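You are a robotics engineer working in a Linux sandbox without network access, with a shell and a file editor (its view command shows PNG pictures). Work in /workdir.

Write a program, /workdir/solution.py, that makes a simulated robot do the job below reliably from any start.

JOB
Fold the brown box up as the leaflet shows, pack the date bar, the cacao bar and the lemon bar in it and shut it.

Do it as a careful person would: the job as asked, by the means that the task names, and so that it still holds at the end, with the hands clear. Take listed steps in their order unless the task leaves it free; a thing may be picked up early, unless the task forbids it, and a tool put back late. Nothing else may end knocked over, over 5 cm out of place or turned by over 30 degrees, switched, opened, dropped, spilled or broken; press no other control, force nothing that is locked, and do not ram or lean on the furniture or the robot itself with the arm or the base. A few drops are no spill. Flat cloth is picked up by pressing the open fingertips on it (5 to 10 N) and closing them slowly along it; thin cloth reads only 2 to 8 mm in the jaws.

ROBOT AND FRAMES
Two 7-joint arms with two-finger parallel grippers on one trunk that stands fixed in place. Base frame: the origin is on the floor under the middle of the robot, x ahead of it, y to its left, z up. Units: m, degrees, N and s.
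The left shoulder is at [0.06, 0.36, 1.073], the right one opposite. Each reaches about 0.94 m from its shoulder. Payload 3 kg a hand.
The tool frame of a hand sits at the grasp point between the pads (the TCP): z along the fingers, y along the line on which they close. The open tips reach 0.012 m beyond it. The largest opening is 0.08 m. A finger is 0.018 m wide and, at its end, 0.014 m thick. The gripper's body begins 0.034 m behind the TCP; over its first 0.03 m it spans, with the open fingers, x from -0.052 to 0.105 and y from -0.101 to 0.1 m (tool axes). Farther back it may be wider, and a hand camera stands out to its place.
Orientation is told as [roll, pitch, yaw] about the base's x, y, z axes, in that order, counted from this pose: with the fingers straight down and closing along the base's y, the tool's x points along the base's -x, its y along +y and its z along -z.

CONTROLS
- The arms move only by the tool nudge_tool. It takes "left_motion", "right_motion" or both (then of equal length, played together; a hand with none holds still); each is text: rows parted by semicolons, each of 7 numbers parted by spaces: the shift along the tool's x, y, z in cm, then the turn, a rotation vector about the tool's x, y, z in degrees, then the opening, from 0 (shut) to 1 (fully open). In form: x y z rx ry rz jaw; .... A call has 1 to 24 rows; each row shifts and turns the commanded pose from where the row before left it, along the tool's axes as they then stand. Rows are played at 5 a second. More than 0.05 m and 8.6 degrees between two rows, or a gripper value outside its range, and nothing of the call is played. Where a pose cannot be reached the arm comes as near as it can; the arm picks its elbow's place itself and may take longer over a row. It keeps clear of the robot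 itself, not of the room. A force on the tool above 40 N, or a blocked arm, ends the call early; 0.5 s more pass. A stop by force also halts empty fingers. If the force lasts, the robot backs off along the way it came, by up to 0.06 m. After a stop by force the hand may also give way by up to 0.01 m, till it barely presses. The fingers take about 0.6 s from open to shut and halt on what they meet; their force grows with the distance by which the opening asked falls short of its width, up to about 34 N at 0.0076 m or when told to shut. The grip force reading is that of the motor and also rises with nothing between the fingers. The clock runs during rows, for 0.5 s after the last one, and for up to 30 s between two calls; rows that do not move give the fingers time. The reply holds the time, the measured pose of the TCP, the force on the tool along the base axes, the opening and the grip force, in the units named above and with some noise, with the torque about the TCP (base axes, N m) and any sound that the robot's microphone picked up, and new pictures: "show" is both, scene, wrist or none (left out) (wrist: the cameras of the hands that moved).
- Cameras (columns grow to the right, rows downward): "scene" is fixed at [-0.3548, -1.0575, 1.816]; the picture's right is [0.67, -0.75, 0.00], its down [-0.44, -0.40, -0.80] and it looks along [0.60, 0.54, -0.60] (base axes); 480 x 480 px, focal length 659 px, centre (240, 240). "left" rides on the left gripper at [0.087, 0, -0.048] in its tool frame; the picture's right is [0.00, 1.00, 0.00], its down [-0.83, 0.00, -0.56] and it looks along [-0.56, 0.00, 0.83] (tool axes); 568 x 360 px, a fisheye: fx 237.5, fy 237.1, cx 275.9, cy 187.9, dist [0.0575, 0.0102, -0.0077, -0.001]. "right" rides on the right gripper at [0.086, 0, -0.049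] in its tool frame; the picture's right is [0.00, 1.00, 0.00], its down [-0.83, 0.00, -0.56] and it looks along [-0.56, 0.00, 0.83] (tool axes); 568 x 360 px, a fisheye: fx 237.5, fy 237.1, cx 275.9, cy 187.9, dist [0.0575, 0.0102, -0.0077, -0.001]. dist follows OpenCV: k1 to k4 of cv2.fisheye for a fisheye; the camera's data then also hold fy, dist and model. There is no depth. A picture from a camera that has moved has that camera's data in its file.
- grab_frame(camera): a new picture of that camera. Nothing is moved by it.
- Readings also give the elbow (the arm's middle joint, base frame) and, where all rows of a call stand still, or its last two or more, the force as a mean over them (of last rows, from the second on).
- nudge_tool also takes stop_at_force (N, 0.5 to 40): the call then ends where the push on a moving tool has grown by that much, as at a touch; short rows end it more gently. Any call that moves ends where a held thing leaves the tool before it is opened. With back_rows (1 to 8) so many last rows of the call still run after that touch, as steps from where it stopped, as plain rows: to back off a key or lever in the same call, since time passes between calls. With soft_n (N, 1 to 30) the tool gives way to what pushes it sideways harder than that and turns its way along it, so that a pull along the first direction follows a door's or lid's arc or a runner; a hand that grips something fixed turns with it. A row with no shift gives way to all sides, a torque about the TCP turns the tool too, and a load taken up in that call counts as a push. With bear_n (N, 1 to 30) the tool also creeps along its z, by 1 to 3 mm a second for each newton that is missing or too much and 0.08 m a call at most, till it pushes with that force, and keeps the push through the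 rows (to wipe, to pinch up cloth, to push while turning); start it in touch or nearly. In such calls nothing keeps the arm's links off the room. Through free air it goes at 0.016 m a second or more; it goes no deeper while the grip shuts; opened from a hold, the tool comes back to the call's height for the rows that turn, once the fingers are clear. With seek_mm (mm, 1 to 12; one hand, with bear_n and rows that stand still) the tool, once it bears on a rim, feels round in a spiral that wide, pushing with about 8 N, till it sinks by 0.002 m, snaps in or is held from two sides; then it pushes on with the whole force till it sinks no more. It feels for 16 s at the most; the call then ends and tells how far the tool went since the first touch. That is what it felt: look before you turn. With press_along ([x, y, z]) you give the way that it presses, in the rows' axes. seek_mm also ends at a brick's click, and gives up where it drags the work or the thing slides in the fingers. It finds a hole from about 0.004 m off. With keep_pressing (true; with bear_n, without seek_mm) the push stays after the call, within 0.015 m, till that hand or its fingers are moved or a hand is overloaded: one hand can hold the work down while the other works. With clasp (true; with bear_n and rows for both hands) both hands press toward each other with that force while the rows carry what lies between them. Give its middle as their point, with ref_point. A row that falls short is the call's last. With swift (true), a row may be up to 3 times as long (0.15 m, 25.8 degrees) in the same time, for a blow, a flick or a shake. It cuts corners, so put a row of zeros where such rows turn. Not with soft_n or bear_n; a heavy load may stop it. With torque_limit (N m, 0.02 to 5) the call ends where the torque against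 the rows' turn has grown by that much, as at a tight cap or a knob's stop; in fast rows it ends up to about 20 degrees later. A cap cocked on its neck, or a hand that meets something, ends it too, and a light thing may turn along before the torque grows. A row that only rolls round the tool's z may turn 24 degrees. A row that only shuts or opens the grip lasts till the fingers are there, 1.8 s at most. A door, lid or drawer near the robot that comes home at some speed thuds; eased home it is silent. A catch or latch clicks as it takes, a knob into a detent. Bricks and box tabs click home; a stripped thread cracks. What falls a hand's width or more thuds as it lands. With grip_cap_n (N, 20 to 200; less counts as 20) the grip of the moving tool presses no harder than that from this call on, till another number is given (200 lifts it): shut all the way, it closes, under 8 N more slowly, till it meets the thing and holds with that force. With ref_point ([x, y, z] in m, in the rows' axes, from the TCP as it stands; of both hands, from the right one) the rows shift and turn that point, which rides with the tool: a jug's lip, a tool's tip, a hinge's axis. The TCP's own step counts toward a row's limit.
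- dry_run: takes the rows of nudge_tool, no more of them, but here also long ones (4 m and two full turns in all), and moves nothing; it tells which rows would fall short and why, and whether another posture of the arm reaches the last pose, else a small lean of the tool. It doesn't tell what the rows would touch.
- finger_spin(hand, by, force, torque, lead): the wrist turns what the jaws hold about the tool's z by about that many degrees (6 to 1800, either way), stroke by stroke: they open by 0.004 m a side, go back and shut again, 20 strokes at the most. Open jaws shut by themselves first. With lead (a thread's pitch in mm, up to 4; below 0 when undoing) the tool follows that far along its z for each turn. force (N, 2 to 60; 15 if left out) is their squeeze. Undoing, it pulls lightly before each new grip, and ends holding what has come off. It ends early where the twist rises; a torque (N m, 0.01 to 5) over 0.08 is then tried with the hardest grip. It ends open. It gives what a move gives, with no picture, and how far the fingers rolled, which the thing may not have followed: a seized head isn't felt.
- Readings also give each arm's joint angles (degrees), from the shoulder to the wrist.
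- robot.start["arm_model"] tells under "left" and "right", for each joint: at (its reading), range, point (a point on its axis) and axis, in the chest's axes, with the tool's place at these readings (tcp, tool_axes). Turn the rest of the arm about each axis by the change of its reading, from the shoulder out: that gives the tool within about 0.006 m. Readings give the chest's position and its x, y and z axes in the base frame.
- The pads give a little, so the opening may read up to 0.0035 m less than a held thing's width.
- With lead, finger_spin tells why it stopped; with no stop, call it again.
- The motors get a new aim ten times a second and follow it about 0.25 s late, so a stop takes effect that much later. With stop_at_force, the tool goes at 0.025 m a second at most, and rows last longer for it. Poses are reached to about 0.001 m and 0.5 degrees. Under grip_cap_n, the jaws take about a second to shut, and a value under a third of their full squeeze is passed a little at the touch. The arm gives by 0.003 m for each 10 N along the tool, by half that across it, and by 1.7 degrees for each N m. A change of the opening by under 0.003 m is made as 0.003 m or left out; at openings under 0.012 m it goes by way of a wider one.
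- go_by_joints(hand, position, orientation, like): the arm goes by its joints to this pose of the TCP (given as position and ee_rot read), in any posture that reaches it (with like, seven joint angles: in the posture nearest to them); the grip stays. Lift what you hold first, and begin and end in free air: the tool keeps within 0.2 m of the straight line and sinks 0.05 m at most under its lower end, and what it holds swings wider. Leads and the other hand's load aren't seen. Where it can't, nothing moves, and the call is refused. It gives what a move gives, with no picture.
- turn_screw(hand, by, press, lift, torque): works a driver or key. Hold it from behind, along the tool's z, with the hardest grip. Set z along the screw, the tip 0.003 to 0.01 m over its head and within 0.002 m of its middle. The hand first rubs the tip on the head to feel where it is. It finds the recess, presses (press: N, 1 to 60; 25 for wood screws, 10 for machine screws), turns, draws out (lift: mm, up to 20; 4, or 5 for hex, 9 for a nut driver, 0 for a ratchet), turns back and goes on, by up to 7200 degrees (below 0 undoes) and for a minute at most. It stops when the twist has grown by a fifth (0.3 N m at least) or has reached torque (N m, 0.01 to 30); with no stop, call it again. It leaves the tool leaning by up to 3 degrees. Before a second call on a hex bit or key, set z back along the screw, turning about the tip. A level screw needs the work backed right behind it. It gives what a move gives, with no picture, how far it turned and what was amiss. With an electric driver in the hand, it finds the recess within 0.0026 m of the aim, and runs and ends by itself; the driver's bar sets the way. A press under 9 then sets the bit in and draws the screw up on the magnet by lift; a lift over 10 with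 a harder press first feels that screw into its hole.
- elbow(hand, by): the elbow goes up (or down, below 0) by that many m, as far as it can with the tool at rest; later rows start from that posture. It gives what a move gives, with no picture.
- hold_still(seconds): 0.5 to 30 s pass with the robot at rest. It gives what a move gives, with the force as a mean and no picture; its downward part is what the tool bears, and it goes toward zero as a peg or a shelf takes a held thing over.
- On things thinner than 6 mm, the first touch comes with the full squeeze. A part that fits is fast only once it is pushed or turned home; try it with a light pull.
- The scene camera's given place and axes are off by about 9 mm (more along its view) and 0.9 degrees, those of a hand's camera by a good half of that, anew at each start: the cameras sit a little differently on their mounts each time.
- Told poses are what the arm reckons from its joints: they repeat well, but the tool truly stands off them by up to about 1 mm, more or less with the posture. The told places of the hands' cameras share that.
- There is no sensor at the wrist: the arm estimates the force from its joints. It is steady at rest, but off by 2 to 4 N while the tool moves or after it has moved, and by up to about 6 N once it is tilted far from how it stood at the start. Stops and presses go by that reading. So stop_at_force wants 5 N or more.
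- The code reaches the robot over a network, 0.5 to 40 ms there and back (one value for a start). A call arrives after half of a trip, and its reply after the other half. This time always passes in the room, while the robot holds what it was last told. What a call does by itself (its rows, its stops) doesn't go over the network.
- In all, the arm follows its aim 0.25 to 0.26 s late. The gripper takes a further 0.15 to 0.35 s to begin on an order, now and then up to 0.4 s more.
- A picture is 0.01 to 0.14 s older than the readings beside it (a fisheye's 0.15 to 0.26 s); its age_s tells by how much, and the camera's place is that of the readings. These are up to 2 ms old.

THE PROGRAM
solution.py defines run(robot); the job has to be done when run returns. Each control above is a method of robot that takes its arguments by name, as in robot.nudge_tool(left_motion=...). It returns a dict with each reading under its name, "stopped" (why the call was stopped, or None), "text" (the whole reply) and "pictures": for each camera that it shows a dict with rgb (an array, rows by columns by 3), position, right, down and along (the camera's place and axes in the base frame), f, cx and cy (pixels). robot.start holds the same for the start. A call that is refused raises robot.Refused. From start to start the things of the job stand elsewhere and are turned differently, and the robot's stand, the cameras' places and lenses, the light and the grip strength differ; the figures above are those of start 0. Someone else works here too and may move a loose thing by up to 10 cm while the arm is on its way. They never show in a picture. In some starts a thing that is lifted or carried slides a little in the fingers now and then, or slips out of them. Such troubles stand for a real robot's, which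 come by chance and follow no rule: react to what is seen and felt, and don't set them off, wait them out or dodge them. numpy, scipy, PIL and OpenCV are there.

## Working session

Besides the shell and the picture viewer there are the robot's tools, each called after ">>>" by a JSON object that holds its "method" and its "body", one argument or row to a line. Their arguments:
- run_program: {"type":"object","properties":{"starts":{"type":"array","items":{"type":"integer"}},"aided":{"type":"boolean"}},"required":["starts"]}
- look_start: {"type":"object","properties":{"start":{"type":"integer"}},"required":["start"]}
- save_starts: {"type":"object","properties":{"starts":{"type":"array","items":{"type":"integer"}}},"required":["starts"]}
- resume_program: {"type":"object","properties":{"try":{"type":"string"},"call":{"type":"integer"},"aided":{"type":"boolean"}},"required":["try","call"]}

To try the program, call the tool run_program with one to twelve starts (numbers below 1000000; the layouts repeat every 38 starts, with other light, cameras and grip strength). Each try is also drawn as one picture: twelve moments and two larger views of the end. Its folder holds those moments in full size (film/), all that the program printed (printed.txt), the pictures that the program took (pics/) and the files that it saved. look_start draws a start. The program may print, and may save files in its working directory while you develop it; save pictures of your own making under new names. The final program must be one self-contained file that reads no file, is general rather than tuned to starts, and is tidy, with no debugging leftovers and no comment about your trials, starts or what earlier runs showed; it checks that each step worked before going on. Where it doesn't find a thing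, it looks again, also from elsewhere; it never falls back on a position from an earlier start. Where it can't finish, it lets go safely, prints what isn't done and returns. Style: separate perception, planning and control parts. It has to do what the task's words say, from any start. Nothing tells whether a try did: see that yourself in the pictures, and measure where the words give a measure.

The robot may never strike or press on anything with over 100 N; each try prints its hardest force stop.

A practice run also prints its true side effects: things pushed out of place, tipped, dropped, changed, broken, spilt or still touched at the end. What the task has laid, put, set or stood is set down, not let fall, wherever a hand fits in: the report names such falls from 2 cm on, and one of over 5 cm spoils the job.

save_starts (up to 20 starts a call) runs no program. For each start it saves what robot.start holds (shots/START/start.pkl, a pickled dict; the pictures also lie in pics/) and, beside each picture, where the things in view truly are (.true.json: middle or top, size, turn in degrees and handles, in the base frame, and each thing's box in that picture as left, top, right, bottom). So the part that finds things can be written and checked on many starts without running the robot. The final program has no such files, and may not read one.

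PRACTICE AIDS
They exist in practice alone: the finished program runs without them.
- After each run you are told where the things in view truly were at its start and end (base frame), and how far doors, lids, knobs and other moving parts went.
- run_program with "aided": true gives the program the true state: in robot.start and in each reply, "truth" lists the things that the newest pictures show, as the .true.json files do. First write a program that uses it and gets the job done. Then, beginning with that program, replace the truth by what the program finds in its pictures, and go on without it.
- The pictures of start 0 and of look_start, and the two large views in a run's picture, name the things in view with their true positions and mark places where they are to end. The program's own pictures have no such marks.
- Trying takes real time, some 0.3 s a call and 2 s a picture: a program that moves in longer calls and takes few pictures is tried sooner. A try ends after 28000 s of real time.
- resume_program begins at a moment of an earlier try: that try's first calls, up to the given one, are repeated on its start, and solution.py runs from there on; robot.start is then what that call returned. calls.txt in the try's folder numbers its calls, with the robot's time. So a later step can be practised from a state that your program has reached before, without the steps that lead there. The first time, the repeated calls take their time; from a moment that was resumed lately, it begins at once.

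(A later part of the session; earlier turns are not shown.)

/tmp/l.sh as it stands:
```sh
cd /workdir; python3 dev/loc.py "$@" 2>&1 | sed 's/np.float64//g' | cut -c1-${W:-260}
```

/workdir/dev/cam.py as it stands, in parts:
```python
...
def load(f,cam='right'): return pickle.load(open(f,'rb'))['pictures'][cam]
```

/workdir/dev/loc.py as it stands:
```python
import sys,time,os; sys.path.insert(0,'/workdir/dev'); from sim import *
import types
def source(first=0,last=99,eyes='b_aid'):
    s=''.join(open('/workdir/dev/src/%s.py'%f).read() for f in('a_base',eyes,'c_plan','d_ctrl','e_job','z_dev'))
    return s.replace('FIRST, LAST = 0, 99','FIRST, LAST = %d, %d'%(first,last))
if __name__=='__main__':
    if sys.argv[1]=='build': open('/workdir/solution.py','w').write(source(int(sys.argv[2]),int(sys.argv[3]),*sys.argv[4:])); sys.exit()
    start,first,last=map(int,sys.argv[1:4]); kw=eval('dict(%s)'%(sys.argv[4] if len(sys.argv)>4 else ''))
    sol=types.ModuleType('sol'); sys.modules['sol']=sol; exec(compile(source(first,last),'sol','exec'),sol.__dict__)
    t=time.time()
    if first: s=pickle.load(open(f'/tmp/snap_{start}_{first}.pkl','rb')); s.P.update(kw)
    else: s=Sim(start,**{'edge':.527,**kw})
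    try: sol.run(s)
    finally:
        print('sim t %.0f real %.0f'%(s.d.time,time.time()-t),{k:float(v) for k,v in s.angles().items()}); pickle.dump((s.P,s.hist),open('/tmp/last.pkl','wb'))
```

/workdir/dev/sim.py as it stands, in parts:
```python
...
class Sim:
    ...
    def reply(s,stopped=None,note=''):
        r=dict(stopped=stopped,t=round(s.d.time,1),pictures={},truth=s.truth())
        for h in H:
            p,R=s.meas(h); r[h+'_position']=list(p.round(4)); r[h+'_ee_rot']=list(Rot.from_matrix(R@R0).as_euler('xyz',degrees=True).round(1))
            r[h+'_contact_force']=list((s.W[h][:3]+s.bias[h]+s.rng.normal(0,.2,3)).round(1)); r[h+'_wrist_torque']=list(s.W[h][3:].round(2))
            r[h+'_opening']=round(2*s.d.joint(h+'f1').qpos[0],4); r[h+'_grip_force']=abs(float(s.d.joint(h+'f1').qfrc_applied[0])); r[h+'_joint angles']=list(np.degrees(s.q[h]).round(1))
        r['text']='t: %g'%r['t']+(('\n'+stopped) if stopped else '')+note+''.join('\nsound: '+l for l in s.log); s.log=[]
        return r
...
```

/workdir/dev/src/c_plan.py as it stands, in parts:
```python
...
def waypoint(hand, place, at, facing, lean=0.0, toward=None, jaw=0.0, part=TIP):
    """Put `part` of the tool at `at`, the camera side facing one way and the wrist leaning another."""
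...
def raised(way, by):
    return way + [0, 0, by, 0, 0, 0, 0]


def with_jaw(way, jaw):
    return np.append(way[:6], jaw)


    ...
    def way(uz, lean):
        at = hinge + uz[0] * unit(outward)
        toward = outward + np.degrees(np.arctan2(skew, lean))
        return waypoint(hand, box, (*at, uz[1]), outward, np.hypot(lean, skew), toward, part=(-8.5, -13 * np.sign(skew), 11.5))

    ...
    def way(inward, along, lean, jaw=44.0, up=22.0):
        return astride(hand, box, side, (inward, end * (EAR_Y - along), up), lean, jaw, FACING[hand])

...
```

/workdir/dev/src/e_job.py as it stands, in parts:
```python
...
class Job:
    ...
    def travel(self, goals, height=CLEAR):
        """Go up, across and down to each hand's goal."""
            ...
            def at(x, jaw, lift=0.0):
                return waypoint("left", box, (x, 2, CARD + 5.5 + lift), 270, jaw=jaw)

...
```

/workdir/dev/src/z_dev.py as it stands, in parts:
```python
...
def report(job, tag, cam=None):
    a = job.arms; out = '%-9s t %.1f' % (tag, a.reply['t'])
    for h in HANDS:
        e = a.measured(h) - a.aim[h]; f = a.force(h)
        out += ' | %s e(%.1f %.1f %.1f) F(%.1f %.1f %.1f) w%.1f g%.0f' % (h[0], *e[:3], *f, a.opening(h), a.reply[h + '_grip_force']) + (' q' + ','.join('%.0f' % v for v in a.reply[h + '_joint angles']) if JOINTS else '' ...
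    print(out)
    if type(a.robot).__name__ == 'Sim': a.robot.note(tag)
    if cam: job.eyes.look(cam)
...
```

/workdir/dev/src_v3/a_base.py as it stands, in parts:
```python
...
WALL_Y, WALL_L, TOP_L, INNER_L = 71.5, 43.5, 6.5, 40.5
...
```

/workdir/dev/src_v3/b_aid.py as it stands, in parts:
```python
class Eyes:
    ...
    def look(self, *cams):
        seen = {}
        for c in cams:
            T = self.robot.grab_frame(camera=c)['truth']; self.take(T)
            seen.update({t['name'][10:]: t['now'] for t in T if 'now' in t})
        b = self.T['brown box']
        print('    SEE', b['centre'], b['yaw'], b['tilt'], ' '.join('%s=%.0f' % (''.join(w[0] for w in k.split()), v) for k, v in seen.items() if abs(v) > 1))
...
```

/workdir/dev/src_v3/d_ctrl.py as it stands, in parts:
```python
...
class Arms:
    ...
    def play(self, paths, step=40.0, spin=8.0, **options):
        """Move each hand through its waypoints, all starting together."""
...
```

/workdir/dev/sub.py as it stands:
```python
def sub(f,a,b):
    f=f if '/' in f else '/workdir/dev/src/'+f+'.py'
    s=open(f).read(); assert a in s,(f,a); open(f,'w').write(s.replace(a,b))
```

```bash
cd /workdir; tail -42 runs/025_start1/printed.txt; echo; tail -30 runs/024_start1/printed.txt; echo; tail -60 runs/021_start1/printed.txt
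```

```text
    SEE [0.63, -0.192, 0.741] 165.0 0 iw=50 fw=89 wt=97 ls=90 rs=90 lbe=92 rbe=93
shut      t 167.9 | l e(0.1 0.1 0.4) F(0.2 0.4 -0.8) w9.1 g22 | r e(0.0 0.0 0.0) F(-1.3 -0.5 0.9) w29.5 g0
    SEE [0.633, -0.192, 0.743] 166.0 0 fw=90 iw=108 wt=72 rfe=90 ls=88 rs=88 lbe=92 rbe=92
shut      t 169.0 | l e(0.2 0.1 0.2) F(-0.2 1.3 -0.4) w9.1 g22 | r e(0.1 0.0 -0.1) F(-1.3 -0.5 0.8) w29.5 g0
    SEE [0.633, -0.192, 0.743] 166.0 0 fw=90 iw=108 wt=72 rfe=90 ls=88 rs=88 lbe=92 rbe=92
seat      t 170.0 | l e(0.3 -0.2 1.8) F(-0.9 1.3 2.6) w9.1 g21 | r e(0.0 0.0 0.0) F(-1.2 -0.5 0.8) w29.5 g0
    SEE [0.633, -0.193, 0.742] 166.0 0 fw=90 iw=108 wt=72 rfe=90 ls=88 rs=88 lbe=92 rbe=92
seat      t 170.9 | l e(0.7 -0.6 4.7) F(-0.6 2.7 8.1) w9.1 g22 | r e(-0.1 0.0 0.1) F(-1.4 -0.6 0.8) w29.5 g0
    SEE [0.634, -0.193, 0.742] 166.0 0 fw=90 iw=108 wt=72 rfe=90 ls=88 rs=88 lbe=92 rbe=92
seat      t 171.9 | l e(0.9 -0.5 7.7) F(-2.4 3.4 12.1) w9.1 g22 | r e(-0.2 0.1 0.2) F(-1.4 -0.5 0.8) w29.5 g0
    SEE [0.634, -0.193, 0.742] 166.0 0 fw=90 iw=108 wt=72 rfe=90 ls=88 rs=88 lbe=92 rbe=92
seat      t 172.8 | l e(1.2 -0.8 10.6) F(-4.4 5.3 18.5) w9.1 g22 | r e(-0.4 0.1 0.3) F(-1.3 -0.6 0.8) w29.5 g0
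    SEE [0.634, -0.193, 0.742] 166.0 0 fw=90 iw=107 wt=73 rfe=90 ls=88 rs=88 lbe=92 rbe=92
seat      t 173.8 | l e(1.5 -1.2 13.3) F(-4.6 6.6 23.1) w9.1 g21 | r e(-0.5 0.2 0.4) F(-1.4 -0.6 0.9) w29.5 g0
    SEE [0.634, -0.194, 0.742] 166.0 0 fw=90 iw=105 wt=75 rfe=90 ls=88 rs=88 lbe=92 rbe=92
opened    t 175.8 | l e(0.2 -0.1 0.3) F(-0.4 0.6 -0.6) w30.2 g0 | r e(0.1 0.0 -0.1) F(-1.6 -0.9 1.3) w29.5 g0
    SEE [0.633, -0.191, 0.742] 166.0 0 iw=103 fw=90 wt=76 rfe=90 ls=88 rs=88 lbe=92 rbe=92
open      t 176.9 | l e(0.2 0.2 -0.5) F(-0.4 -0.2 -0.2) w30.2 g0 | r e(0.2 0.0 -0.1) F(-2.1 -0.2 1.2) w29.5 g0
    SEE [0.633, -0.191, 0.742] 166.0 0 wt=76 iw=103 fw=90 rfe=90 ls=88 rs=88 lbe=92 rbe=92

    SEE [0.63, -0.192, 0.741] 165.0 0 iw=50 fw=89 wt=97 ls=90 rs=90 lbe=92 rbe=93
w22       t 166.7 | l e(0.2 -0.1 0.9) F(-0.4 -0.2 1.0) w23.8 g10 | r e(0.2 0.1 -0.1) F(0.1 0.1 1.4) w29.5 g0
    SEE [0.635, -0.185, 0.742] 165.0 1 iw=64 fw=88 wt=95 rfe=90 ls=90 rs=90 lbe=92 rbe=92
w15       t 168.6 | l e(0.5 -0.2 1.4) F(-0.9 0.8 1.7) w16.5 g12 | r e(0.0 0.0 0.0) F(0.0 0.0 1.5) w29.5 g0
    SEE [0.634, -0.189, 0.743] 165.0 1 iw=93 fw=89 wt=77 rfe=90 ls=88 rs=88 lbe=92 rbe=92
  > stopped in row 2 (left hand): the held thing left the tool; the commanded pose is now the measured one
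w11       t 169.6 | l e(0.0 0.0 0.0) F(1.0 0.3 0.4) w10.4 g5 | r e(0.1 0.0 -0.1) F(0.0 0.1 1.4) w29.5 g0
    SEE [0.633, -0.192, 0.742] 165.0 0 fw=90 iw=108 wt=70 rfe=90 ls=88 rs=88 lbe=92 rbe=92
w15       t 171.3 | l e(0.3 -0.1 0.3) F(0.9 0.3 0.6) w14.4 g0 | r e(0.1 0.0 -0.1) F(0.0 0.1 1.5) w29.5 g0
    SEE [0.633, -0.192, 0.742] 165.0 0 fw=90 iw=108 wt=70 rfe=90 ls=88 rs=88 lbe=92 rbe=92
w10       t 173.5 | l e(0.4 -0.1 0.3) F(0.9 0.3 0.5) w10.8 g1 | r e(0.1 0.0 -0.1) F(0.0 0.1 1.6) w29.5 g0
    SEE [0.633, -0.192, 0.741] 165.0 0 fw=90 iw=107 wt=71 rfe=90 ls=88 rs=88 lbe=92 rbe=92
w15       t 175.4 | l e(0.4 -0.1 0.3) F(0.8 0.3 0.5) w14.8 g0 | r e(0.1 0.0 -0.1) F(-0.1 0.0 1.6) w29.5 g0
    SEE [0.633, -0.192, 0.742] 165.0 0 fw=90 iw=108 wt=70 rfe=90 ls=88 rs=88 lbe=92 rbe=92
w9        t 177.4 | l e(0.4 -0.1 0.4) F(0.8 0.4 0.8) w10.4 g4 | r e(0.1 0.0 -0.1) F(-0.1 0.1 1.5) w29.5 g0
    SEE [0.633, -0.192, 0.742] 165.0 0 fw=90 iw=108 wt=70 rfe=90 ls=88 rs=88 lbe=92 rbe=92
w30       t 179.1 | l e(0.4 0.0 0.3) F(0.8 0.3 0.7) w30.4 g0 | r e(0.1 0.0 -0.1) F(-0.1 0.1 1.5) w29.5 g0
    SEE [0.633, -0.192, 0.742] 165.0 0 fw=90 iw=108 wt=70 rfe=90 ls=88 rs=88 lbe=92 rbe=92
open      t 180.4 | l e(-0.3 -0.2 -0.3) F(0.1 1.2 -0.8) w30.4 g0 | r e(0.1 0.0 -0.1) F(0.5 0.1 1.0) w29.5 g0
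    SEE [0.633, -0.192, 0.742] 165.0 0 wt=70 iw=108 fw=90 rfe=90 ls=88 rs=88 lbe=92 rbe=92
seat      t 182.7 | l e(1.1 -1.1 7.9) F(-3.2 3.3 12.1) w0.0 g30 | r e(-0.2 0.1 0.2) F(0.7 -1.8 0.9) w29.5 g0
    SEE [0.634, -0.192, 0.741] 165.0 0 wt=70 iw=108 fw=90 rfe=90 rs=88 ls=88 rbe=92 lbe=92
seat      t 183.4 | l e(1.4 -1.4 14.7) F(-4.5 5.3 23.7) w0.0 g30 | r e(-0.4 0.1 0.3) F(0.7 -1.9 0.9) w29.5 g0
    SEE [0.634, -0.193, 0.741] 165.0 0 wt=70 iw=108 fw=90 rfe=90 rs=88 ls=88 rbe=92 lbe=92
seat      t 184.2 | l e(1.4 -1.5 18.6) F(-7.4 7.9 30.7) w0.0 g30 | r e(-0.7 0.1 0.5) F(0.7 -1.8 0.9) w29.5 g0
    SEE [0.634, -0.193, 0.741] 165.0 0 wt=70 iw=107 fw=90 rfe=90 rs=88 ls=88 rbe=92 lbe=92
end       t 186.3 | l e(0.3 0.3 0.2) F(-1.5 0.7 -0.4) w0.0 g31 | r e(-0.1 0.2 0.0) F(-0.6 -1.5 1.2) w29.5 g0
    SEE [0.633, -0.192, 0.742] 165.0 0 wt=70 iw=108 fw=90 rs=88 ls=88 rbe=92 lbe=92

    SEE [0.632, -0.188, 0.742] 165.0 0 wt=70 iw=108 fw=90 rfe=90 lfe=90 rs=88 ls=88 rbe=92 lbe=92
seat      t 172.6 | l e(0.9 -0.5 6.1) F(-2.0 3.0 10.6) w0.0 g34 | r e(0.3 1.4 1.8) F(1.0 -1.6 1.2) w29.5 g0
    SEE [0.632, -0.188, 0.741] 165.0 0 wt=70 iw=108 fw=90 rfe=90 lfe=90 rs=88 ls=88 rbe=92 lbe=92
seat      t 173.3 | l e(0.9 -0.6 9.0) F(-3.6 3.8 15.7) w0.0 g34 | r e(0.2 1.4 1.9) F(1.0 -1.5 1.2) w29.5 g0
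    SEE [0.632, -0.188, 0.741] 165.0 0 wt=70 iw=108 fw=90 rfe=90 lfe=90 rs=88 ls=88 rbe=92 lbe=92
seat      t 174.1 | l e(1.2 -0.7 12.0) F(-4.7 5.5 20.4) w0.0 g34 | r e(0.1 1.4 2.0) F(1.0 -1.5 1.2) w29.5 g0
    SEE [0.632, -0.188, 0.741] 165.0 0 wt=70 iw=108 fw=90 rfe=90 lfe=90 rs=88 ls=88 rbe=92 lbe=92
seat      t 174.8 | l e(1.8 -1.0 14.6) F(-6.5 5.9 23.5) w0.0 g34 | r e(0.1 1.4 1.9) F(0.9 -1.5 1.3) w29.5 g0
    SEE [0.633, -0.189, 0.741] 165.0 0 wt=70 iw=107 fw=90 rfe=90 lfe=90 rs=88 ls=88 rbe=92 lbe=92
    SEE [0.632, -0.188, 0.742] 165.0 0 wt=70 iw=108 fw=90 rfe=90 lfe=90 rs=88 ls=88 rbe=92 lbe=92
== s7_turn
gripped   t 181.9 | l e(0.0 -0.1 -0.1) F(-0.2 1.0 -1.2) w0.0 g33 | r e(0.3 0.7 -0.2) F(-0.2 -1.0 0.7) w2.7 g44
carried   t 184.7 | l e(0.0 -0.2 -0.1) F(-0.6 0.9 -0.9) w0.0 g34 | r e(0.3 1.1 0.1) F(-0.2 0.0 0.1) w2.5 g44
    SEE [0.708, -0.199, 0.742] 90.0 0 ls=89 wt=70 lbe=92 lfe=90 iw=107 fw=90 rfe=90 rbe=92 rs=88
== s8_flap
entered   t 195.8 | l e(0.6 0.2 -0.2) F(-2.3 0.6 -0.9) w0.0 g34 | r e(0.1 -0.0 6.3) F(-5.4 -0.4 18.2) w0.0 g34
lifted    t 197.5 | l e(-0.3 0.4 -1.1) F(-3.6 4.3 -5.5) w0.0 g34 | r e(0.9 -0.1 6.3) F(-3.5 0.2 17.6) w0.0 g34
over      t 199.6 | l e(-2.0 -1.4 5.2) F(-11.1 3.3 7.6) w0.0 g34 | r e(3.0 -0.7 6.2) F(2.9 -3.7 13.2) w0.0 g34
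    SEE [0.712, -0.207, 0.742] 87.0 0 lf=172 lbe=92 rbe=92 ls=73 rs=73 lfe=86 iw=57
    SEE [0.712, -0.207, 0.742] 87.0 0 lf=89 lbe=92 rbe=92 ls=73 rs=73 lfe=86 iw=57
== s9_wings
entered   t 208.3 | l e(-0.4 -0.2 -0.3) F(0.8 3.0 -0.3) w0.0 g34 | r e(0.2 -0.1 9.0) F(-7.7 1.2 24.8) w0.0 g34
lifted    t 210.0 | l e(-0.1 1.3 -0.5) F(-1.5 6.6 -3.9) w0.0 g34 | r e(1.2 -1.4 9.1) F(-4.7 -2.8 22.2) w0.0 g34
over      t 212.2 | l e(1.7 3.6 7.5) F(-3.4 18.1 16.2) w0.0 g34 | r e(1.9 -2.3 9.1) F(-2.2 -4.1 20.7) w0.0 g34
    SEE [0.711, -0.207, 0.742] 88.0 0 rlw=172 l=-1 llw=2 lf=89 lbe=92 rbe=92 ls=73 rs=73 lfe=86 iw=57
    SEE [0.711, -0.207, 0.742] 88.0 0 llw=2 rlw=89 lbe=92 lf=89 rbe=92 ls=73 rs=73 lfe=86 iw=57
entered   t 219.3 | l e(0.5 -0.9 9.3) F(-3.6 4.4 16.2) w0.0 g33 | r e(-0.7 -1.0 0.2) F(0.3 -2.1 1.6) w0.0 g34
lifted    t 221.0 | l e(2.6 0.8 9.5) F(-1.2 5.2 16.5) w0.0 g34 | r e(-0.4 -2.8 0.4) F(-0.7 -6.6 -1.8) w0.0 g34
over      t 223.1 | l e(2.6 0.7 9.7) F(-1.2 4.7 15.6) w0.0 g34 | r e(-0.2 -7.3 6.2) F(-5.5 -15.2 16.1) w0.0 g34
    SEE [0.712, -0.206, 0.742] 87.0 0 llw=172 rlw=89 l=-2 lf=89 bw=1 rbe=93 lbe=92 rs=73 ls=73 rfe=86 iw=56
    SEE [0.712, -0.206, 0.742] 87.0 0 rlw=89 llw=89 rbe=93 lf=89 lbe=92 rs=74 ls=73 rfe=86 iw=56
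== s10_back
gripped   t 230.9 | l e(0.5 0.1 -0.1) F(0.2 0.0 0.1) w0.0 g34 | r e(0.3 0.5 0.1) F(0.1 -1.0 2.0) w2.5 g44
carried   t 233.6 | l e(0.5 0.1 -0.1) F(0.2 -0.2 -0.2) w0.0 g34 | r e(-0.2 0.3 0.5) F(-1.2 -0.6 1.1) w2.5 g45
    SEE [0.605, -0.143, 0.742] 163.0 0 lfe=91 ls=68 iw=56 lbe=92 fw=51 rfe=86 rbe=91 rs=72 llw=88
entered   t 244.1 | l e(1.2 -2.0 9.6) F(-4.5 5.6 17.4) w0.0 g34 | r e(-0.6 -0.3 0.0) F(-1.1 -2.1 2.0) w0.0 g32
lifted    t 248.8 | l e(1.6 -2.3 9.6) F(-3.0 4.0 16.1) w0.0 g34 | r e(-0.2 -0.4 -0.6) F(-0.6 -0.6 0.7) w0.0 g32
over      t 251.3 | l e(1.6 -2.3 9.6) F(-1.9 4.0 16.6) w0.0 g34 | r e(0.3 -0.0 -0.8) F(-0.6 -1.9 1.2) w0.0 g32
    SEE [0.607, -0.144, 0.741] 163.0 0 lf=88 fw=51 iw=56 rlw=89 l=11 rs=72 lfe=91 bw=83 rbe=91 ls=68 lbe=92
    SEE [0.607, -0.144, 0.741] 163.0 0 fw=51 iw=56 lfe=91 lf=88 rbe=91 ls=68 bw=32 rlw=89 lbe=92 llw=88
== s11_pack
picked    t 262.8 | l e(0.3 -0.1 -0.8) F(-0.5 0.3 0.8) w16.3 g44 | r e(1.4 0.4 -1.4) F(1.3 -2.0 1.8) w0.0 g32
placed    t 270.4 | l e(-0.6 -1.1 0.6) F(-0.8 1.4 -1.1) w40.5 g0 | r e(1.3 0.4 -1.4) F(0.1 -0.6 0.0) w0.0 g32
    SEE [0.606, -0.144, 0.741] 163.0 0 rs=72 rbe=91 iw=56 rfe=86 fw=51 bw=32 wt=48 lbe=92 lfe=91 ls=68 rlw=89
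[[27.3, 3.1, 0.0], [-5.3, -287.1, 11.0], [-109.8, -331.6, -76.0]]
picked    t 276.2 | l e(0.0 0.7 0.3) F(-0.7 0.7 -0.3) w23.9 g36 | r e(1.3 0.3 -1.4) F(0.4 -1.7 0.7) w0.0 g32
placed    t 285.9 | l e(0.1 -0.1 0.4) F(-0.2 0.7 -1.5) w40.1 g0 | r e(1.5 0.6 -1.5) F(-0.7 -1.3 1.1) w0.0 g32
    SEE [0.606, -0.144, 0.741] 163.0 0 iw=56 ls=68 lfe=91 lbe=92 fw=51 wt=48 bw=32 rbe=91 rs=72 llw=88
[[34.6, 3.2, 2.0], [-44.6, 2.1, 0.0], [-109.8, -331.6, -76.0]]
picked    t 299.3 | l e(0.1 0.5 -0.1) F(0.2 0.5 1.1) w26.8 g44 | r e(1.3 0.5 -1.4) F(-0.7 -1.6 0.8) w0.0 g32
placed    t 307.8 | l e(-1.5 -0.3 0.0) F(0.4 0.1 -1.4) w39.7 g0 | r e(1.4 0.6 -1.4) F(-0.6 -0.3 1.1) w0.0 g32
    SEE [0.602, -0.143, 0.741] 163.0 0 iw=56 ls=68 lbe=92 lfe=91 fw=51 rbe=91 rs=72 bw=32 wt=48 llw=88
[[37.7, 3.2, 2.0], [-61.0, 1.2, -5.0], [-2.8, 2.3, 0.0]]
== s12_shut
entered   t 314.3 | l e(0.9 0.0 15.5) F(-8.8 6.4 32.3) w0.0 g34 | r e(-0.5 0.7 0.4) F(-0.4 -2.8 0.2) w0.0 g32
    SEE [0.602, -0.143, 0.741] 163.0 0 iw=57 wt=49 fw=50 lf=88 lfe=91 rlw=89 llw=88 rs=73 ls=69 lbe=92
lifted    t 320.8 | l e(1.5 -0.4 13.8) F(-5.9 5.2 27.7) w0.0 g34 | r e(0.1 0.6 0.3) F(0.6 -3.2 2.7) w0.0 g33
    SEE [0.603, -0.143, 0.742] 163.0 0 iw=57 l=20 wt=52 lf=88 fw=49 lfe=95 rlw=89 llw=88 rs=75 ls=72 bw=97
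  > stopped in row 10 (right hand): the force on the tool passed its limit at 42 N (the readings are from after the stop); the commanded pose is now the measured one
TROUBLE stopped
```

```bash
cd /workdir/dev; cat kin.py; cat layouts.py; cat reach.py | head -40; python3 - <<'E'
import pickle,numpy as np
s=pickle.load(open('/workdir/shots/0/start.pkl','rb'))
print(s.keys())
for j in s['arm_model']['left']['joints'] if 'joints' in s['arm_model']['left'] else s['arm_model']['left'].items(): print(j)
print({k:v for k,v in s['arm_model']['left'].items() if k!='joints'})
E
```

```text
import numpy as np
from scipy.spatial.transform import Rotation as Rot
LO=np.radians([-164,-99,-164,6,-164,-33,-209.]); HI=np.radians([164,99,164,174,164,179,119.])
def zero(h):
    s=1 if h=='right' else -1
    S=np.array([0.06,-0.36*s,1.073])
    P=S+np.array([[0,0,0],[0,0,0],[0,0,.316],[.0825,0,.316],[0,0,.7],[0,0,.7],[-.088,0,.7]])
    A=np.array([[0,0,s],[0,1,0],[0,0,s],[0,1,0],[0,0,s],[0,1,0],[0,0,s]],float)
    return P,A,S+[-.088,0,.907],np.eye(3)
Z={h:zero(h) for h in('left','right')}
def rodr(a,t):
    K=np.array([[0,-a[2],a[1]],[a[2],0,-a[0]],[-a[1],a[0],0]]); return np.eye(3)+np.sin(t)*K+(1-np.cos(t))*K@K
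def fk(h,q):
    P,A,tcp,R0=Z[h]; R=np.eye(3); t=np.zeros(3); ps=[];ax=[];Ts=[]
    for i in range(7):
        ps.append(R@P[i]+t); ax.append(R@A[i]); Q=rodr(A[i],q[i]); t=R@(P[i]-Q@P[i])+t; R=R@Q; Ts.append((R,t))
    p=R@tcp+t; ps=np.array(ps); ax=np.array(ax)
    J=np.vstack([np.cross(ax,p-ps).T,ax.T])
    return p,R@R0,J,Ts
def ik(h,q,p,R,it=30,bias=0.02):
    q=q.copy(); w=np.array([1,1,1,.3,.3,.3])
    for k in range(it):
        pc,Rc,J,_=fk(h,q); e=np.r_[p-pc,Rot.from_matrix(R@Rc.T).as_rotvec()]
        if k and np.abs(e).max()<1e-6: break
        Jw=J*w[:,None]; lam=1e-5+0.02*np.linalg.norm(e*w)**1.
        lam=min(lam,2e-3)
        free=np.ones(7)
        for _ in range(3):
            Jf=Jw*free; Ji=Jf.T@np.linalg.inv(Jf@Jf.T+lam*np.eye(6)); dq=Ji@(e*w)
            if k==0:
                g=np.zeros(7); g[2]=-q[2]*bias; g[4]=-q[4]*bias*.3
                dq+=(np.eye(7)-Ji@Jf)@g*free
            bad=((q+dq<LO)|(q+dq>HI))&(free>0)
            if not bad.any(): break
            free[bad]=0
        m=np.abs(dq).max()
        if m>0.2: dq*=0.2/m
        q=np.clip(q+dq,LO,HI)
    pc,Rc,J,_=fk(h,q)
    return q,np.linalg.norm(p-pc),np.degrees(Rot.from_matrix(R@Rc.T).magnitude())
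if __name__=='__main__':
    import pickle
    np.set_printoptions(precision=4,suppress=True,linewidth=160)
    d=pickle.load(open('/workdir/shots/0/start.pkl','rb'))
    for h in Z:
        m=d['arm_model'][h]; p,R,J,_=fk(h,np.radians(m['at'])); print(p-[0,0,1.073]-m['tcp'],'\n',R.T-m['tool_axes'],'\n',np.abs(J[3:].T-m['axis']).max())
    from lib1 import *
    d=pickle.load(open('/workdir/shots/1/start.pkl','rb'))
    Rb=rot('z',176); o=np.array([.642,-.163,.74])
    q=np.radians(d['left_joint angles']); q,e,er=ik('left',q,o+Rb@[-.03,-.06,.015],Rb@frame([0,0,-1],[0,-1,0]),200)
    print(np.degrees(q),e,er); J=fk('left',q)[2]
    C=J@np.diag(1/np.array([600,600,600,600,250,150,50.]))@J.T
    print(C[:3,:3]@[-8,7.7,29.8]*1000,'measured 2.5 -1.8 18.3'); print(C[:3,:3]*1000,np.degrees(np.diag(C)[3:]))
    q=np.radians(d['right_joint angles']);J=fk('right',q)[2];C=J@np.diag(1/np.array([600,600,600,600,250,150,50.]))@J.T;print(C[:3,:3]*1000,np.degrees(np.diag(C)[3:]))
import json,numpy as np
def layout(s):
    T={}; Y=None
    for c in ['scene','right','left']:
        for t in json.load(open(f'/workdir/shots/{s}/pics/000_{c}.true.json'))['things']:
            T[t['name']]=t
            if t['name']=='pothos cutting': Y=t['centre'][1]*1000
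    bars={n:(*(np.array(T[n+' bar']['centre'][:2])*1000),T[n+' bar']['yaw']) for n in('date','cacao','lemon')}
    b=T['brown box']
    return (b['centre'][0]*1000,b['centre'][1]*1000,b['yaw']),bars,Y
import sys; sys.path.insert(0,'/workdir/dev')
from kin import *
import types,loc
sol=types.ModuleType('sol'); exec(loc.source(),sol.__dict__)
import kin
def solve(h,way,q3=0.):
    q=np.radians([10 if h=='right' else 30,30,q3,120,0,30,0.]); p=way[:3]/1000+[0,0,.74]; R=sol.attitude(way)
    idx=[0,1,3,4,5,6]; p0,R0,_,_=fk(h,q); rv=Rot.from_matrix(sol.turn([0,0,-way[3]])@np.eye(3)).as_rotvec()
    for t in list(np.linspace(0,1,12))+[1]*15:
        w=way.copy(); w[3:6]*=t; R=sol.attitude(w); pt=p0+(p-p0)*min(1,2*t)
        for _ in range(3):
            pc,Rc,J,_=fk(h,q); e=np.r_[pt-pc,Rot.from_matrix(R@Rc.T).as_rotvec()]; Jf=J[:,idx]
            dq=Jf.T@np.linalg.solve(Jf@Jf.T+1e-4*np.eye(6),e); dq*=min(1,.3/np.abs(dq).max()) if np.abs(dq).max()>0 else 1; q[idx]+=dq
    return np.degrees(q).round(),np.linalg.norm(e[:3])*1000
if __name__=='__main__':
    np.set_printoptions(suppress=True,linewidth=160)
    for h in('right','left'):
        for x,y in((490,-210),(490,-120),(430,-200),(370,-200),(490,-330)):
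            for z,lean in((-15,30),(45,30),(90,30),(90,15),(-15,22)):
                print(h,x,y,z,lean,*solve(h,sol.waypoint(h,sol.ROOM,(x,y,z),180,lean)))
dict_keys(['stopped', 'text', 't', 'left_position', 'left_ee_rot', 'left_contact_force', 'left_wrist_torque', 'left_opening', 'left_grip_force', 'left_joint angles', 'left_elbow', 'right_position', 'right_ee_rot', 'right_contact_force', 'right_wrist_torque', 'right_opening', 'right_grip_force', 'right_joint angles', 'right_elbow', 'chest position', 'chest axes', 'pictures', 'arm_model'])
('at', [13.45, -9.54, 5.2, 133.0, 1.04, 56.59, 17.91])
('range', [[-164.0, 164.0], [-99.0, 99.0], [-164.0, 164.0], [6.0, 174.0], [-164.0, 164.0], [-33.0, 179.0], [-209.0, 119.0]])
('point', [[0.06, 0.36, 0.0], [0.06, 0.36, 0.0], [0.009, 0.3722, 0.3116], [0.0861, 0.3461, 0.3252], [0.4335, 0.2316, 0.1821], [0.4335, 0.2316, 0.1821], [0.5171, 0.2045, 0.075]])
('axis', [[0.0, 0.0, -1.0], [0.2325, 0.9726, 0.0], [0.1612, -0.0385, -0.9862], [0.3184, 0.9478, 0.015], [-0.7932, 0.2577, 0.5518], [0.3089, 0.9511, -0.0002], [0.0013, -0.0003, 1.0]])
('slides', [False, False, False, False, False, False, False])
('tcp', [0.5169, 0.2045, -0.025])
('tool_axes', [[-1.0, 0.0014, 0.0013], [0.0014, 1.0, 0.0003], [-0.0013, 0.0003, -1.0]])
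{'at': [13.45, -9.54, 5.2, 133.0, 1.04, 56.59, 17.91], 'range': [[-164.0, 164.0], [-99.0, 99.0], [-164.0, 164.0], [6.0, 174.0], [-164.0, 164.0], [-33.0, 179.0], [-209.0, 119.0]], 'point': [[0.06, 0.36, 0.0], [0.06, 0.36, 0.0], [0.009, 0.3722, 0.3116], [0.0861, 0.3461, 0.3252], [0.4335, 0.2316, 0.1821], [0.4335, 0.2316, 0.1821], [0.5171, 0.2045, 0.075]], 'axis': [[0.0, 0.0, -1.0], [0.2325, 0.9726, 0.0], [0.1612, -0.0385, -0.9862], [0.3184, 0.9478, 0.015], [-0.7932, 0.2577, 0.5518], [0.3089, 0.9511, -0.0002], [0.0013, -0.0003, 1.0]], 'slides': [False, False, False, False, False, False, False], 'tcp': [0.5169, 0.2045, -0.025], 'tool_axes': [[-1.0, 0.0014, 0.0013], [0.0014, 1.0, 0.0003], [-0.0013, 0.0003, -1.0]]}
```

```bash
cd /workdir; cp -r dev/src dev/src_v4; python3 - <<'E'
import sys; sys.path.insert(0,'dev')
from sub import sub
sub('d_ctrl','''        self.reply = robot.start
''','''        self.reply = robot.start
        self.clicks = 0
''')
sub('d_ctrl','''            text = self.reply["text"]
''','''            text = self.reply["text"]
            self.clicks += text.count("click")
''')
sub('c_plan','''    down = [way((0.5, z), lean, -jaw / 2) for z, lean in ((27, 18), (23, 9), (19, 0), (7, 0))]
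    pinch = [way((-TOP_L / 2 - (w - 9.5) / 2, 7), 0, 0, w) for w in (22, 15)] + [way((-TOP_L / 2, 7), 0, 0, 0)] * 3
''','''    down = [way((0.5, z), lean, -jaw / 2) for z, lean in ((27, 18), (23, 9), (19, 0), (7, 0))]
    pinch = way((-TOP_L / 2, 8), 0, 0, 0)
''')
sub('e_job','''        arms.play({"left": pinch}, 5); report(self, "pinched", "left")
        free = with_jaw(pinch[-1], 30)
        arms.play({"left": [free] * 3 + [raised(free, 55)]}, 20); report(self, "open", "left")
        seat = waypoint("left", goal, (0, -WALL_Y + 4, 48), 0)
        arms.play({"left": [raised(seat, 14)] * 4 + [raised(seat, 3)]}, 20)
        for z in (0, -3, -6, -9, -12, -15):
            arms.play({"left": [raised(seat, z)]}, 20); report(self, "seat", "left")
        arms.play({"left": [raised(seat, 5), raised(seat, 100)]}, 20)
        self.eyes.look("left")
''','''        arms.clicks = 0
        free = with_jaw(pinch, 30)
        seat = waypoint("left", goal, (0, -WALL_Y + 4, 48), 0)
        for attempt in range(3):
            arms.play({"left": [with_jaw(pinch, 22)] * 3 + [pinch] * 6}, grip_cap_n=20); report(self, "pinched", "left")
            arms.play({"left": [raised(pinch, -16 - attempt)] * 3}, 3); report(self, "sunk", "left")
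            arms.play({"left": [pinch] + [free] * 3 + [raised(free, 55)]}, 20, grip_cap_n=200); report(self, "open", "left")
            arms.play({"left": [raised(seat, 14)] * 4 + [raised(seat, 3)]}, 20)
            arms.play({"left": [raised(seat, -15)] * 3}, 3); report(self, "seat", "left")
            arms.play({"left": [raised(seat, 14)]}, 10)
            if arms.clicks >= 2:
                break
            arms.play({"left": [raised(free, 55)] * 4 + [free]}, 10)
        arms.play({"left": [raised(seat, 100)]})
        self.eyes.look("left")
''')
sub('e_job','''[with_jaw(pick, 0)] * 4}, 20); report(self, "picked")''','''[with_jaw(pick, SOFT)] * 5}, 20); report(self, "picked")''')
sub('e_job','''            self.travel({"left": at(x, 0, 50)})
            arms.play({"left": [at(x, 0, 20), at(x, 0, 1.5)]}, 10)
            if count == 1:
                arms.play({"left": [at(1, 0, 1.5), at(x, 0, 1.5)]}, 8)
            arms.play({"left": [at(x, 0)] + [at(x, 40)] * 4''','''            self.travel({"left": at(x, SOFT, 50)})
            arms.play({"left": [at(x, SOFT, 20), at(x, SOFT, 1.5)]}, 10)
            if count == 1:
                arms.play({"left": [at(3, SOFT, 1.5), at(x, SOFT, 1.5)]}, 8)
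            arms.play({"left": [at(x, SOFT)] + [at(x, 40)] * 4''')
sub('e_job','CLEAR = 90.0\n','CLEAR = 90.0\nSOFT = 29.5\n')
E
W=200 bash /tmp/l.sh 1 6 12 | tail -70; python3 dev/loc.py build 6 12
```

```text
    SEE [(0.7063), (-0.1986), (0.7415)] 90.2 0.0 rs=89 ls=89 rfe=90 lfe=90 rbe=89 lbe=89 fw=90 wt=90 iw=90
== s8_flap
   -- hand gap (9,) arm gap (172, 187.5, (6, 4), '26,17,6,116,-2,46,-32', '8,24,-2,118,1,37,-74') touch {} maxF 3
entered   t 204.3 | l e(0.0 0.0 -0.0) F(-0.7 0.4 -0.1) w-1.6 g19 | r e(0.4 0.1 8.8) F(-3.3 -0.8 16.0) w-1.6 g19
lifted    t 206.0 | l e(-2.5 1.2 -1.9) F(-4.5 2.1 -2.7) w-1.6 g19 | r e(2.1 0.2 8.8) F(-0.6 -0.0 15.1) w-1.6 g19
over      t 208.1 | l e(-2.4 -1.7 4.5) F(-5.9 0.3 7.2) w-1.6 g19 | r e(3.6 -0.2 8.8) F(1.7 -0.6 14.8) w-1.6 g19
    SEE [(0.7133), (-0.2041), (0.7415)] 88.4 0.0 rs=89 ls=89 rfe=90 lfe=90 rbe=89 lbe=89 fw=90 wt=90 iw=90 lf=178
    SEE [(0.7132), (-0.2041), (0.7415)] 88.4 0.0 rs=89 ls=89 rfe=90 lfe=90 rbe=89 lbe=89 fw=90 wt=90 iw=90 lf=90
== s9_wings
   -- hand gap (25, 207.9, 'left_body', 'right_block') arm gap (43, 207.7, (6, 5), '64,49,-16,106,-23,0,80', '-7,34,18,126,17,31,-187') touch {} maxF 16
entered   t 216.5 | l e(-0.1 0.1 -0.0) F(-0.3 0.6 0.7) w-1.6 g19 | r e(0.7 -0.1 9.2) F(-3.9 -0.4 16.8) w-1.5 g19
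lifted    t 218.2 | l e(-0.2 2.1 -0.8) F(-0.7 4.2 -0.1) w-1.6 g19 | r e(0.9 -0.3 9.2) F(-3.3 -1.2 16.8) w-1.5 g19
over      t 220.3 | l e(1.8 2.4 5.2) F(-0.7 7.3 9.9) w-1.6 g19 | r e(1.1 -0.3 9.3) F(-3.2 -1.5 16.7) w-1.5 g19
    SEE [(0.7133), (-0.2039), (0.7416)] 88.6 0.1 rs=89 ls=89 rfe=90 lfe=90 rbe=89 lbe=89 fw=90 wt=90 iw=90 rlw=178 llw=1 lf=90
    SEE [(0.7133), (-0.2039), (0.7415)] 88.6 0.0 rs=89 ls=89 rfe=90 lfe=90 rbe=89 lbe=89 fw=90 wt=90 iw=90 rlw=90 lf=89
entered   t 227.1 | l e(0.5 -0.5 9.2) F(-2.6 3.2 14.5) w-1.5 g19 | r e(-0.1 -0.2 -0.2) F(-0.5 -0.9 0.8) w-1.6 g19
lifted    t 228.8 | l e(0.7 -0.4 9.2) F(-2.4 3.5 14.6) w-1.5 g19 | r e(-1.2 -2.0 -1.2) F(-1.0 -4.3 -1.9) w-1.6 g19
over      t 230.9 | l e(0.9 -0.5 9.3) F(-2.1 3.2 14.4) w-1.5 g19 | r e(1.0 -4.4 5.1) F(-0.6 -7.4 10.2) w-1.5 g19
    SEE [(0.7133), (-0.2046), (0.7416)] 88.1 0.1 rs=89 ls=89 rfe=90 lfe=90 rbe=89 lbe=88 fw=90 wt=90 iw=90 rlw=90 llw=178 lf=89
    SEE [(0.7134), (-0.2046), (0.7415)] 88.1 0.0 rs=89 ls=89 rfe=90 lfe=90 rbe=89 lbe=88 fw=90 wt=90 iw=90 rlw=90 llw=90 lf=89
== s10_back
   -- hand gap (32, 219.9, 'left_block', 'right_block') arm gap (41, 219.9, (6, 4), '11,56,34,105,-31,12,-32', '4,31,8,132,35,15,-110') touch {} maxF 18
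gripped   t 237.9 | l e(0.0 0.0 0.0) F(-0.3 -0.3 1.4) w-1.6 g19 | r e(0.1 -0.0 0.2) F(-0.1 0.0 2.0) w3.0 g32
carried   t 240.4 | l e(0.0 0.0 0.0) F(0.1 -0.4 1.4) w-1.6 g19 | r e(0.4 -0.2 0.3) F(0.7 -1.0 1.6) w3.0 g32
    SEE [(0.6042), (-0.1449), (0.7416)] 163.1 0.0 rs=89 ls=89 rfe=90 lfe=90 rbe=89 lbe=88 fw=90 wt=90 iw=90 rlw=90 llw=90 lf=89
entered   t 250.2 | l e(0.4 -0.4 9.2) F(-2.9 1.8 13.8) w-1.5 g19 | r e(-0.4 -0.0 -0.3) F(0.3 -2.2 0.4) w-1.6 g19
lifted    t 254.9 | l e(0.6 -0.5 9.2) F(-2.6 1.7 13.4) w-1.5 g19 | r e(-0.9 -0.4 -0.8) F(-1.5 -1.4 -1.2) w-1.6 g19
over      t 257.4 | l e(0.7 -0.6 9.2) F(-2.4 1.9 13.1) w-1.5 g19 | r e(-0.5 -0.7 -1.0) F(-0.8 -1.8 -0.2) w-1.6 g19
    SEE [(0.6043), (-0.145), (0.7415)] 163.1 0.0 rs=89 ls=89 rfe=90 lfe=90 rbe=89 lbe=89 fw=90 wt=90 iw=90 bw=86 l=6 rlw=89 llw=89 lf=88
    SEE [(0.6044), (-0.1451), (0.7415)] 163.1 0.0 rs=89 ls=89 rfe=90 lfe=90 rbe=89 lbe=89 fw=90 wt=90 iw=90 bw=35 rlw=89 llw=89 lf=88
== s11_pack
   -- hand gap (9,) arm gap (80, 256.9, (6, 6), '31,56,11,82,-14,42,-57', '0,5,14,142,58,28,-109') touch {} maxF 14
picked    t 267.3 | l e(0.1 0.2 0.0) F(-0.2 0.4 0.1) w34.0 g25 | r e(-0.1 0.0 -0.3) F(-0.1 0.4 -1.3) w-1.6 g19
placed    t 274.3 | l e(-0.0 -0.3 0.4) F(-0.3 -0.3 -0.1) w40.0 g0 | r e(-0.1 0.0 -0.3) F(-0.1 0.5 -1.3) w-1.6 g19
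    SEE [(0.6044), (-0.1451), (0.7415)] 163.1 0.0 rs=89 ls=89 rfe=90 lfe=90 rbe=89 lbe=89 fw=90 wt=90 iw=90 bw=34 rlw=89 llw=89 lf=88
[[27.8, 2.6, 0.0], [-7.0, -288.6, 10.9], [-111.6, -332.9, -76.1]]
picked    t 279.6 | l e(0.1 0.3 0.1) F(0.5 -0.4 1.6) w34.0 g25 | r e(-0.1 0.0 -0.3) F(-0.3 0.2 -0.9) w-1.6 g19
placed    t 288.7 | l e(-0.1 -0.3 0.2) F(0.5 0.1 -1.1) w40.0 g0 | r e(-0.1 0.0 -0.3) F(-0.4 0.3 -1.4) w-1.6 g19
    SEE [(0.6014), (-0.1441), (0.7415)] 163.4 0.0 rs=89 ls=89 rfe=90 lfe=90 rbe=89 lbe=89 fw=90 wt=90 iw=90 bw=33 rlw=88 llw=88 lf=87
[[46.3, 2.4, -0.3], [-54.0, 3.1, -0.4], [-116.5, -332.2, -76.4]]
picked    t 301.8 | l e(0.2 0.2 0.1) F(-0.6 0.1 1.1) w34.0 g25 | r e(-0.1 0.0 -0.3) F(-0.4 0.3 -1.1) w-1.6 g19
placed    t 310.0 | l e(-0.2 -0.2 0.1) F(0.1 -0.1 -0.7) w40.0 g0 | r e(-0.1 0.0 -0.3) F(-0.1 0.5 -1.3) w-1.6 g19
    SEE [(0.601), (-0.1439), (0.7415)] 163.4 0.0 rs=89 ls=89 rfe=90 lfe=90 rbe=89 lbe=89 fw=90 wt=90 iw=90 bw=33 rlw=88 llw=88 lf=87
[[55.0, 2.4, -0.1], [-56.4, 3.0, 0.2], [-0.6, 2.1, -0.1]]
== s12_shut
   -- hand gap (9,) arm gap (210, 274.5, (6, 4), '38,47,6,84,-6,48,-59', '-9,-1,-7,139,0,41,-106') touch {} maxF 13
entered   t 314.9 | l e(0.4 -0.3 6.2) F(-1.9 1.8 9.0) w-1.5 g19 | r e(0.1 -0.1 -0.0) F(1.1 -1.4 -0.4) w-1.6 g19
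    SEE [(0.601), (-0.1439), (0.7415)] 163.4 0.0 rs=89 ls=89 rfe=90 lfe=90 rbe=89 lbe=89 fw=90 wt=90 iw=90 bw=33 rlw=88 llw=88 lf=87
lifted    t 321.3 | l e(0.7 -0.7 6.2) F(-1.5 0.9 8.6) w-1.5 g19 | r e(0.8 -0.7 0.9) F(0.0 -2.6 2.3) w-1.6 g19
    SEE [(0.6011), (-0.144), (0.7415)] 163.4 0.0 rs=89 ls=89 rfe=90 lfe=90 rbe=90 lbe=90 fw=90 wt=90 iw=90 bw=90 l=29 rlw=88 llw=88 lf=86
lowered   t 325.5 | l e(0.0 0.1 -0.1) F(-0.4 -0.5 0.5) w-1.6 g19 | r e(1.0 0.2 1.4) F(0.3 0.3 3.5) w-1.6 g19
    SEE [(0.6011), (-0.1439), (0.7415)] 163.4 0.0 rs=89 ls=89 rfe=90 lfe=90 rbe=90 lbe=90 fw=90 wt=90 iw=90 bw=90 l=68 rlw=87 llw=88 lf=86
tucked    t 327.2 | l e(1.1 1.7 -0.9) F(2.1 3.0 -1.5) w-1.6 g19 | r e(0.7 -0.8 2.1) F(-0.2 -1.8 4.4) w-1.6 g19
    SEE [(0.6011), (-0.1439), (0.7415)] 163.4 0.0 rs=89 ls=89 rfe=90 lfe=90 rbe=90 lbe=90 fw=90 wt=90 iw=90 bw=89 l=69 rlw=87 llw=88 lf=98
in        t 328.5 | l e(0.3 0.9 -0.7) F(0.6 0.3 0.0) w-1.6 g19 | r e(0.6 -1.5 2.3) F(-1.3 -3.3 4.7) w-1.6 g19
    SEE [(0.6012), (-0.1437), (0.7415)] 163.3 0.0 rs=89 ls=89 rfe=90 lfe=90 rbe=90 lbe=90 fw=90 wt=90 iw=90 bw=90 l=79 rlw=87 llw=88 lf=96
away      t 330.0 | l e(-0.0 -0.0 -0.2) F(-0.2 -0.3 -0.2) w-1.6 g19 | r e(0.7 -0.9 1.5) F(-1.1 -2.0 3.4) w-1.6 g19
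    SEE [(0.6013), (-0.1434), (0.7415)] 163.3 0.0 rs=89 ls=89 rfe=90 lfe=90 rbe=90 lbe=90 fw=90 wt=90 iw=90 bw=90 l=80 rlw=87 llw=88 lf=96
pressed   t 331.1 | l e(0.1 0.1 -0.1) F(-0.1 -0.6 -0.3) w-1.6 g19 | r e(0.6 -1.0 1.7) F(-0.0 -2.0 3.4) w-1.6 g19
    SEE [(0.6013), (-0.143), (0.7415)] 163.3 0.0 rs=90 ls=90 rfe=90 lfe=90 rbe=90 lbe=90 fw=90 wt=90 iw=90 bw=90 l=84 rlw=87 llw=88 lf=93
pressed   t 332.0 | l e(0.1 0.1 -0.1) F(-0.5 -0.5 -0.4) w-1.6 g19 | r e(0.7 -1.0 1.6) F(-0.1 -1.4 3.3) w-1.6 g19
    SEE [(0.6014), (-0.1428), (0.7415)] 163.3 0.0 rs=90 ls=90 rfe=90 lfe=90 rbe=90 lbe=90 fw=90 wt=90 iw=90 bw=90 l=88 rlw=88 llw=88 lf=90
pressed   t 332.9 | l e(0.1 0.1 -0.1) F(-0.4 -0.5 -0.2) w-1.6 g19 | r e(0.7 -1.0 2.0) F(-1.2 -3.0 4.4) w-1.6 g19
    SEE [(0.6014), (-0.1428), (0.7415)] 163.2 0.0 rs=90 ls=90 rfe=90 lfe=90 rbe=90 lbe=90 fw=90 wt=90 iw=90 bw=90 l=91 rlw=88 llw=88 lf=90
pressed   t 333.6 | l e(0.1 0.1 -0.1) F(-0.4 -0.5 -0.3) w-1.6 g19 | r e(0.7 -0.9 2.9) F(-0.8 -1.8 5.6) w-1.5 g19
    SEE [(0.6014), (-0.1428), (0.7415)] 163.2 0.0 rs=90 ls=90 rfe=90 lfe=90 rbe=90 lbe=90 fw=90 wt=90 iw=90 bw=90 l=92 rlw=88 llw=88 lf=90
done      t 337.3 | l e(0.1 0.1 -0.1) F(-0.3 -0.5 -0.4) w-1.6 g19 | r e(0.3 -0.1 -0.3) F(-0.3 0.4 -1.5) w-1.6 g19
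    SEE [(0.6014), (-0.1428), (0.7415)] 163.3 0.0 rs=89 ls=89 rfe=90 lfe=90 rbe=89 lbe=89 fw=90 wt=90 iw=90 bw=26 l=33 rlw=88 llw=88 lf=90
   -- hand gap (12, 328.1, 'left_block', 'right_block') arm gap (61, 327.9, (5, 4), '13,50,23,93,27,35,-101', '19,28,2,123,30,20,-79') touch {} maxF 9
sim t 337 real 37 {'right side': 89.1, 'left side': 89.1, 'right front ear': 89.8, 'left front ear': 89.8, 'right back ear': 88.8, 'left back ear': 88.8, 'front wall': 89.6, 'wall top': 90.1, 'inner w
```

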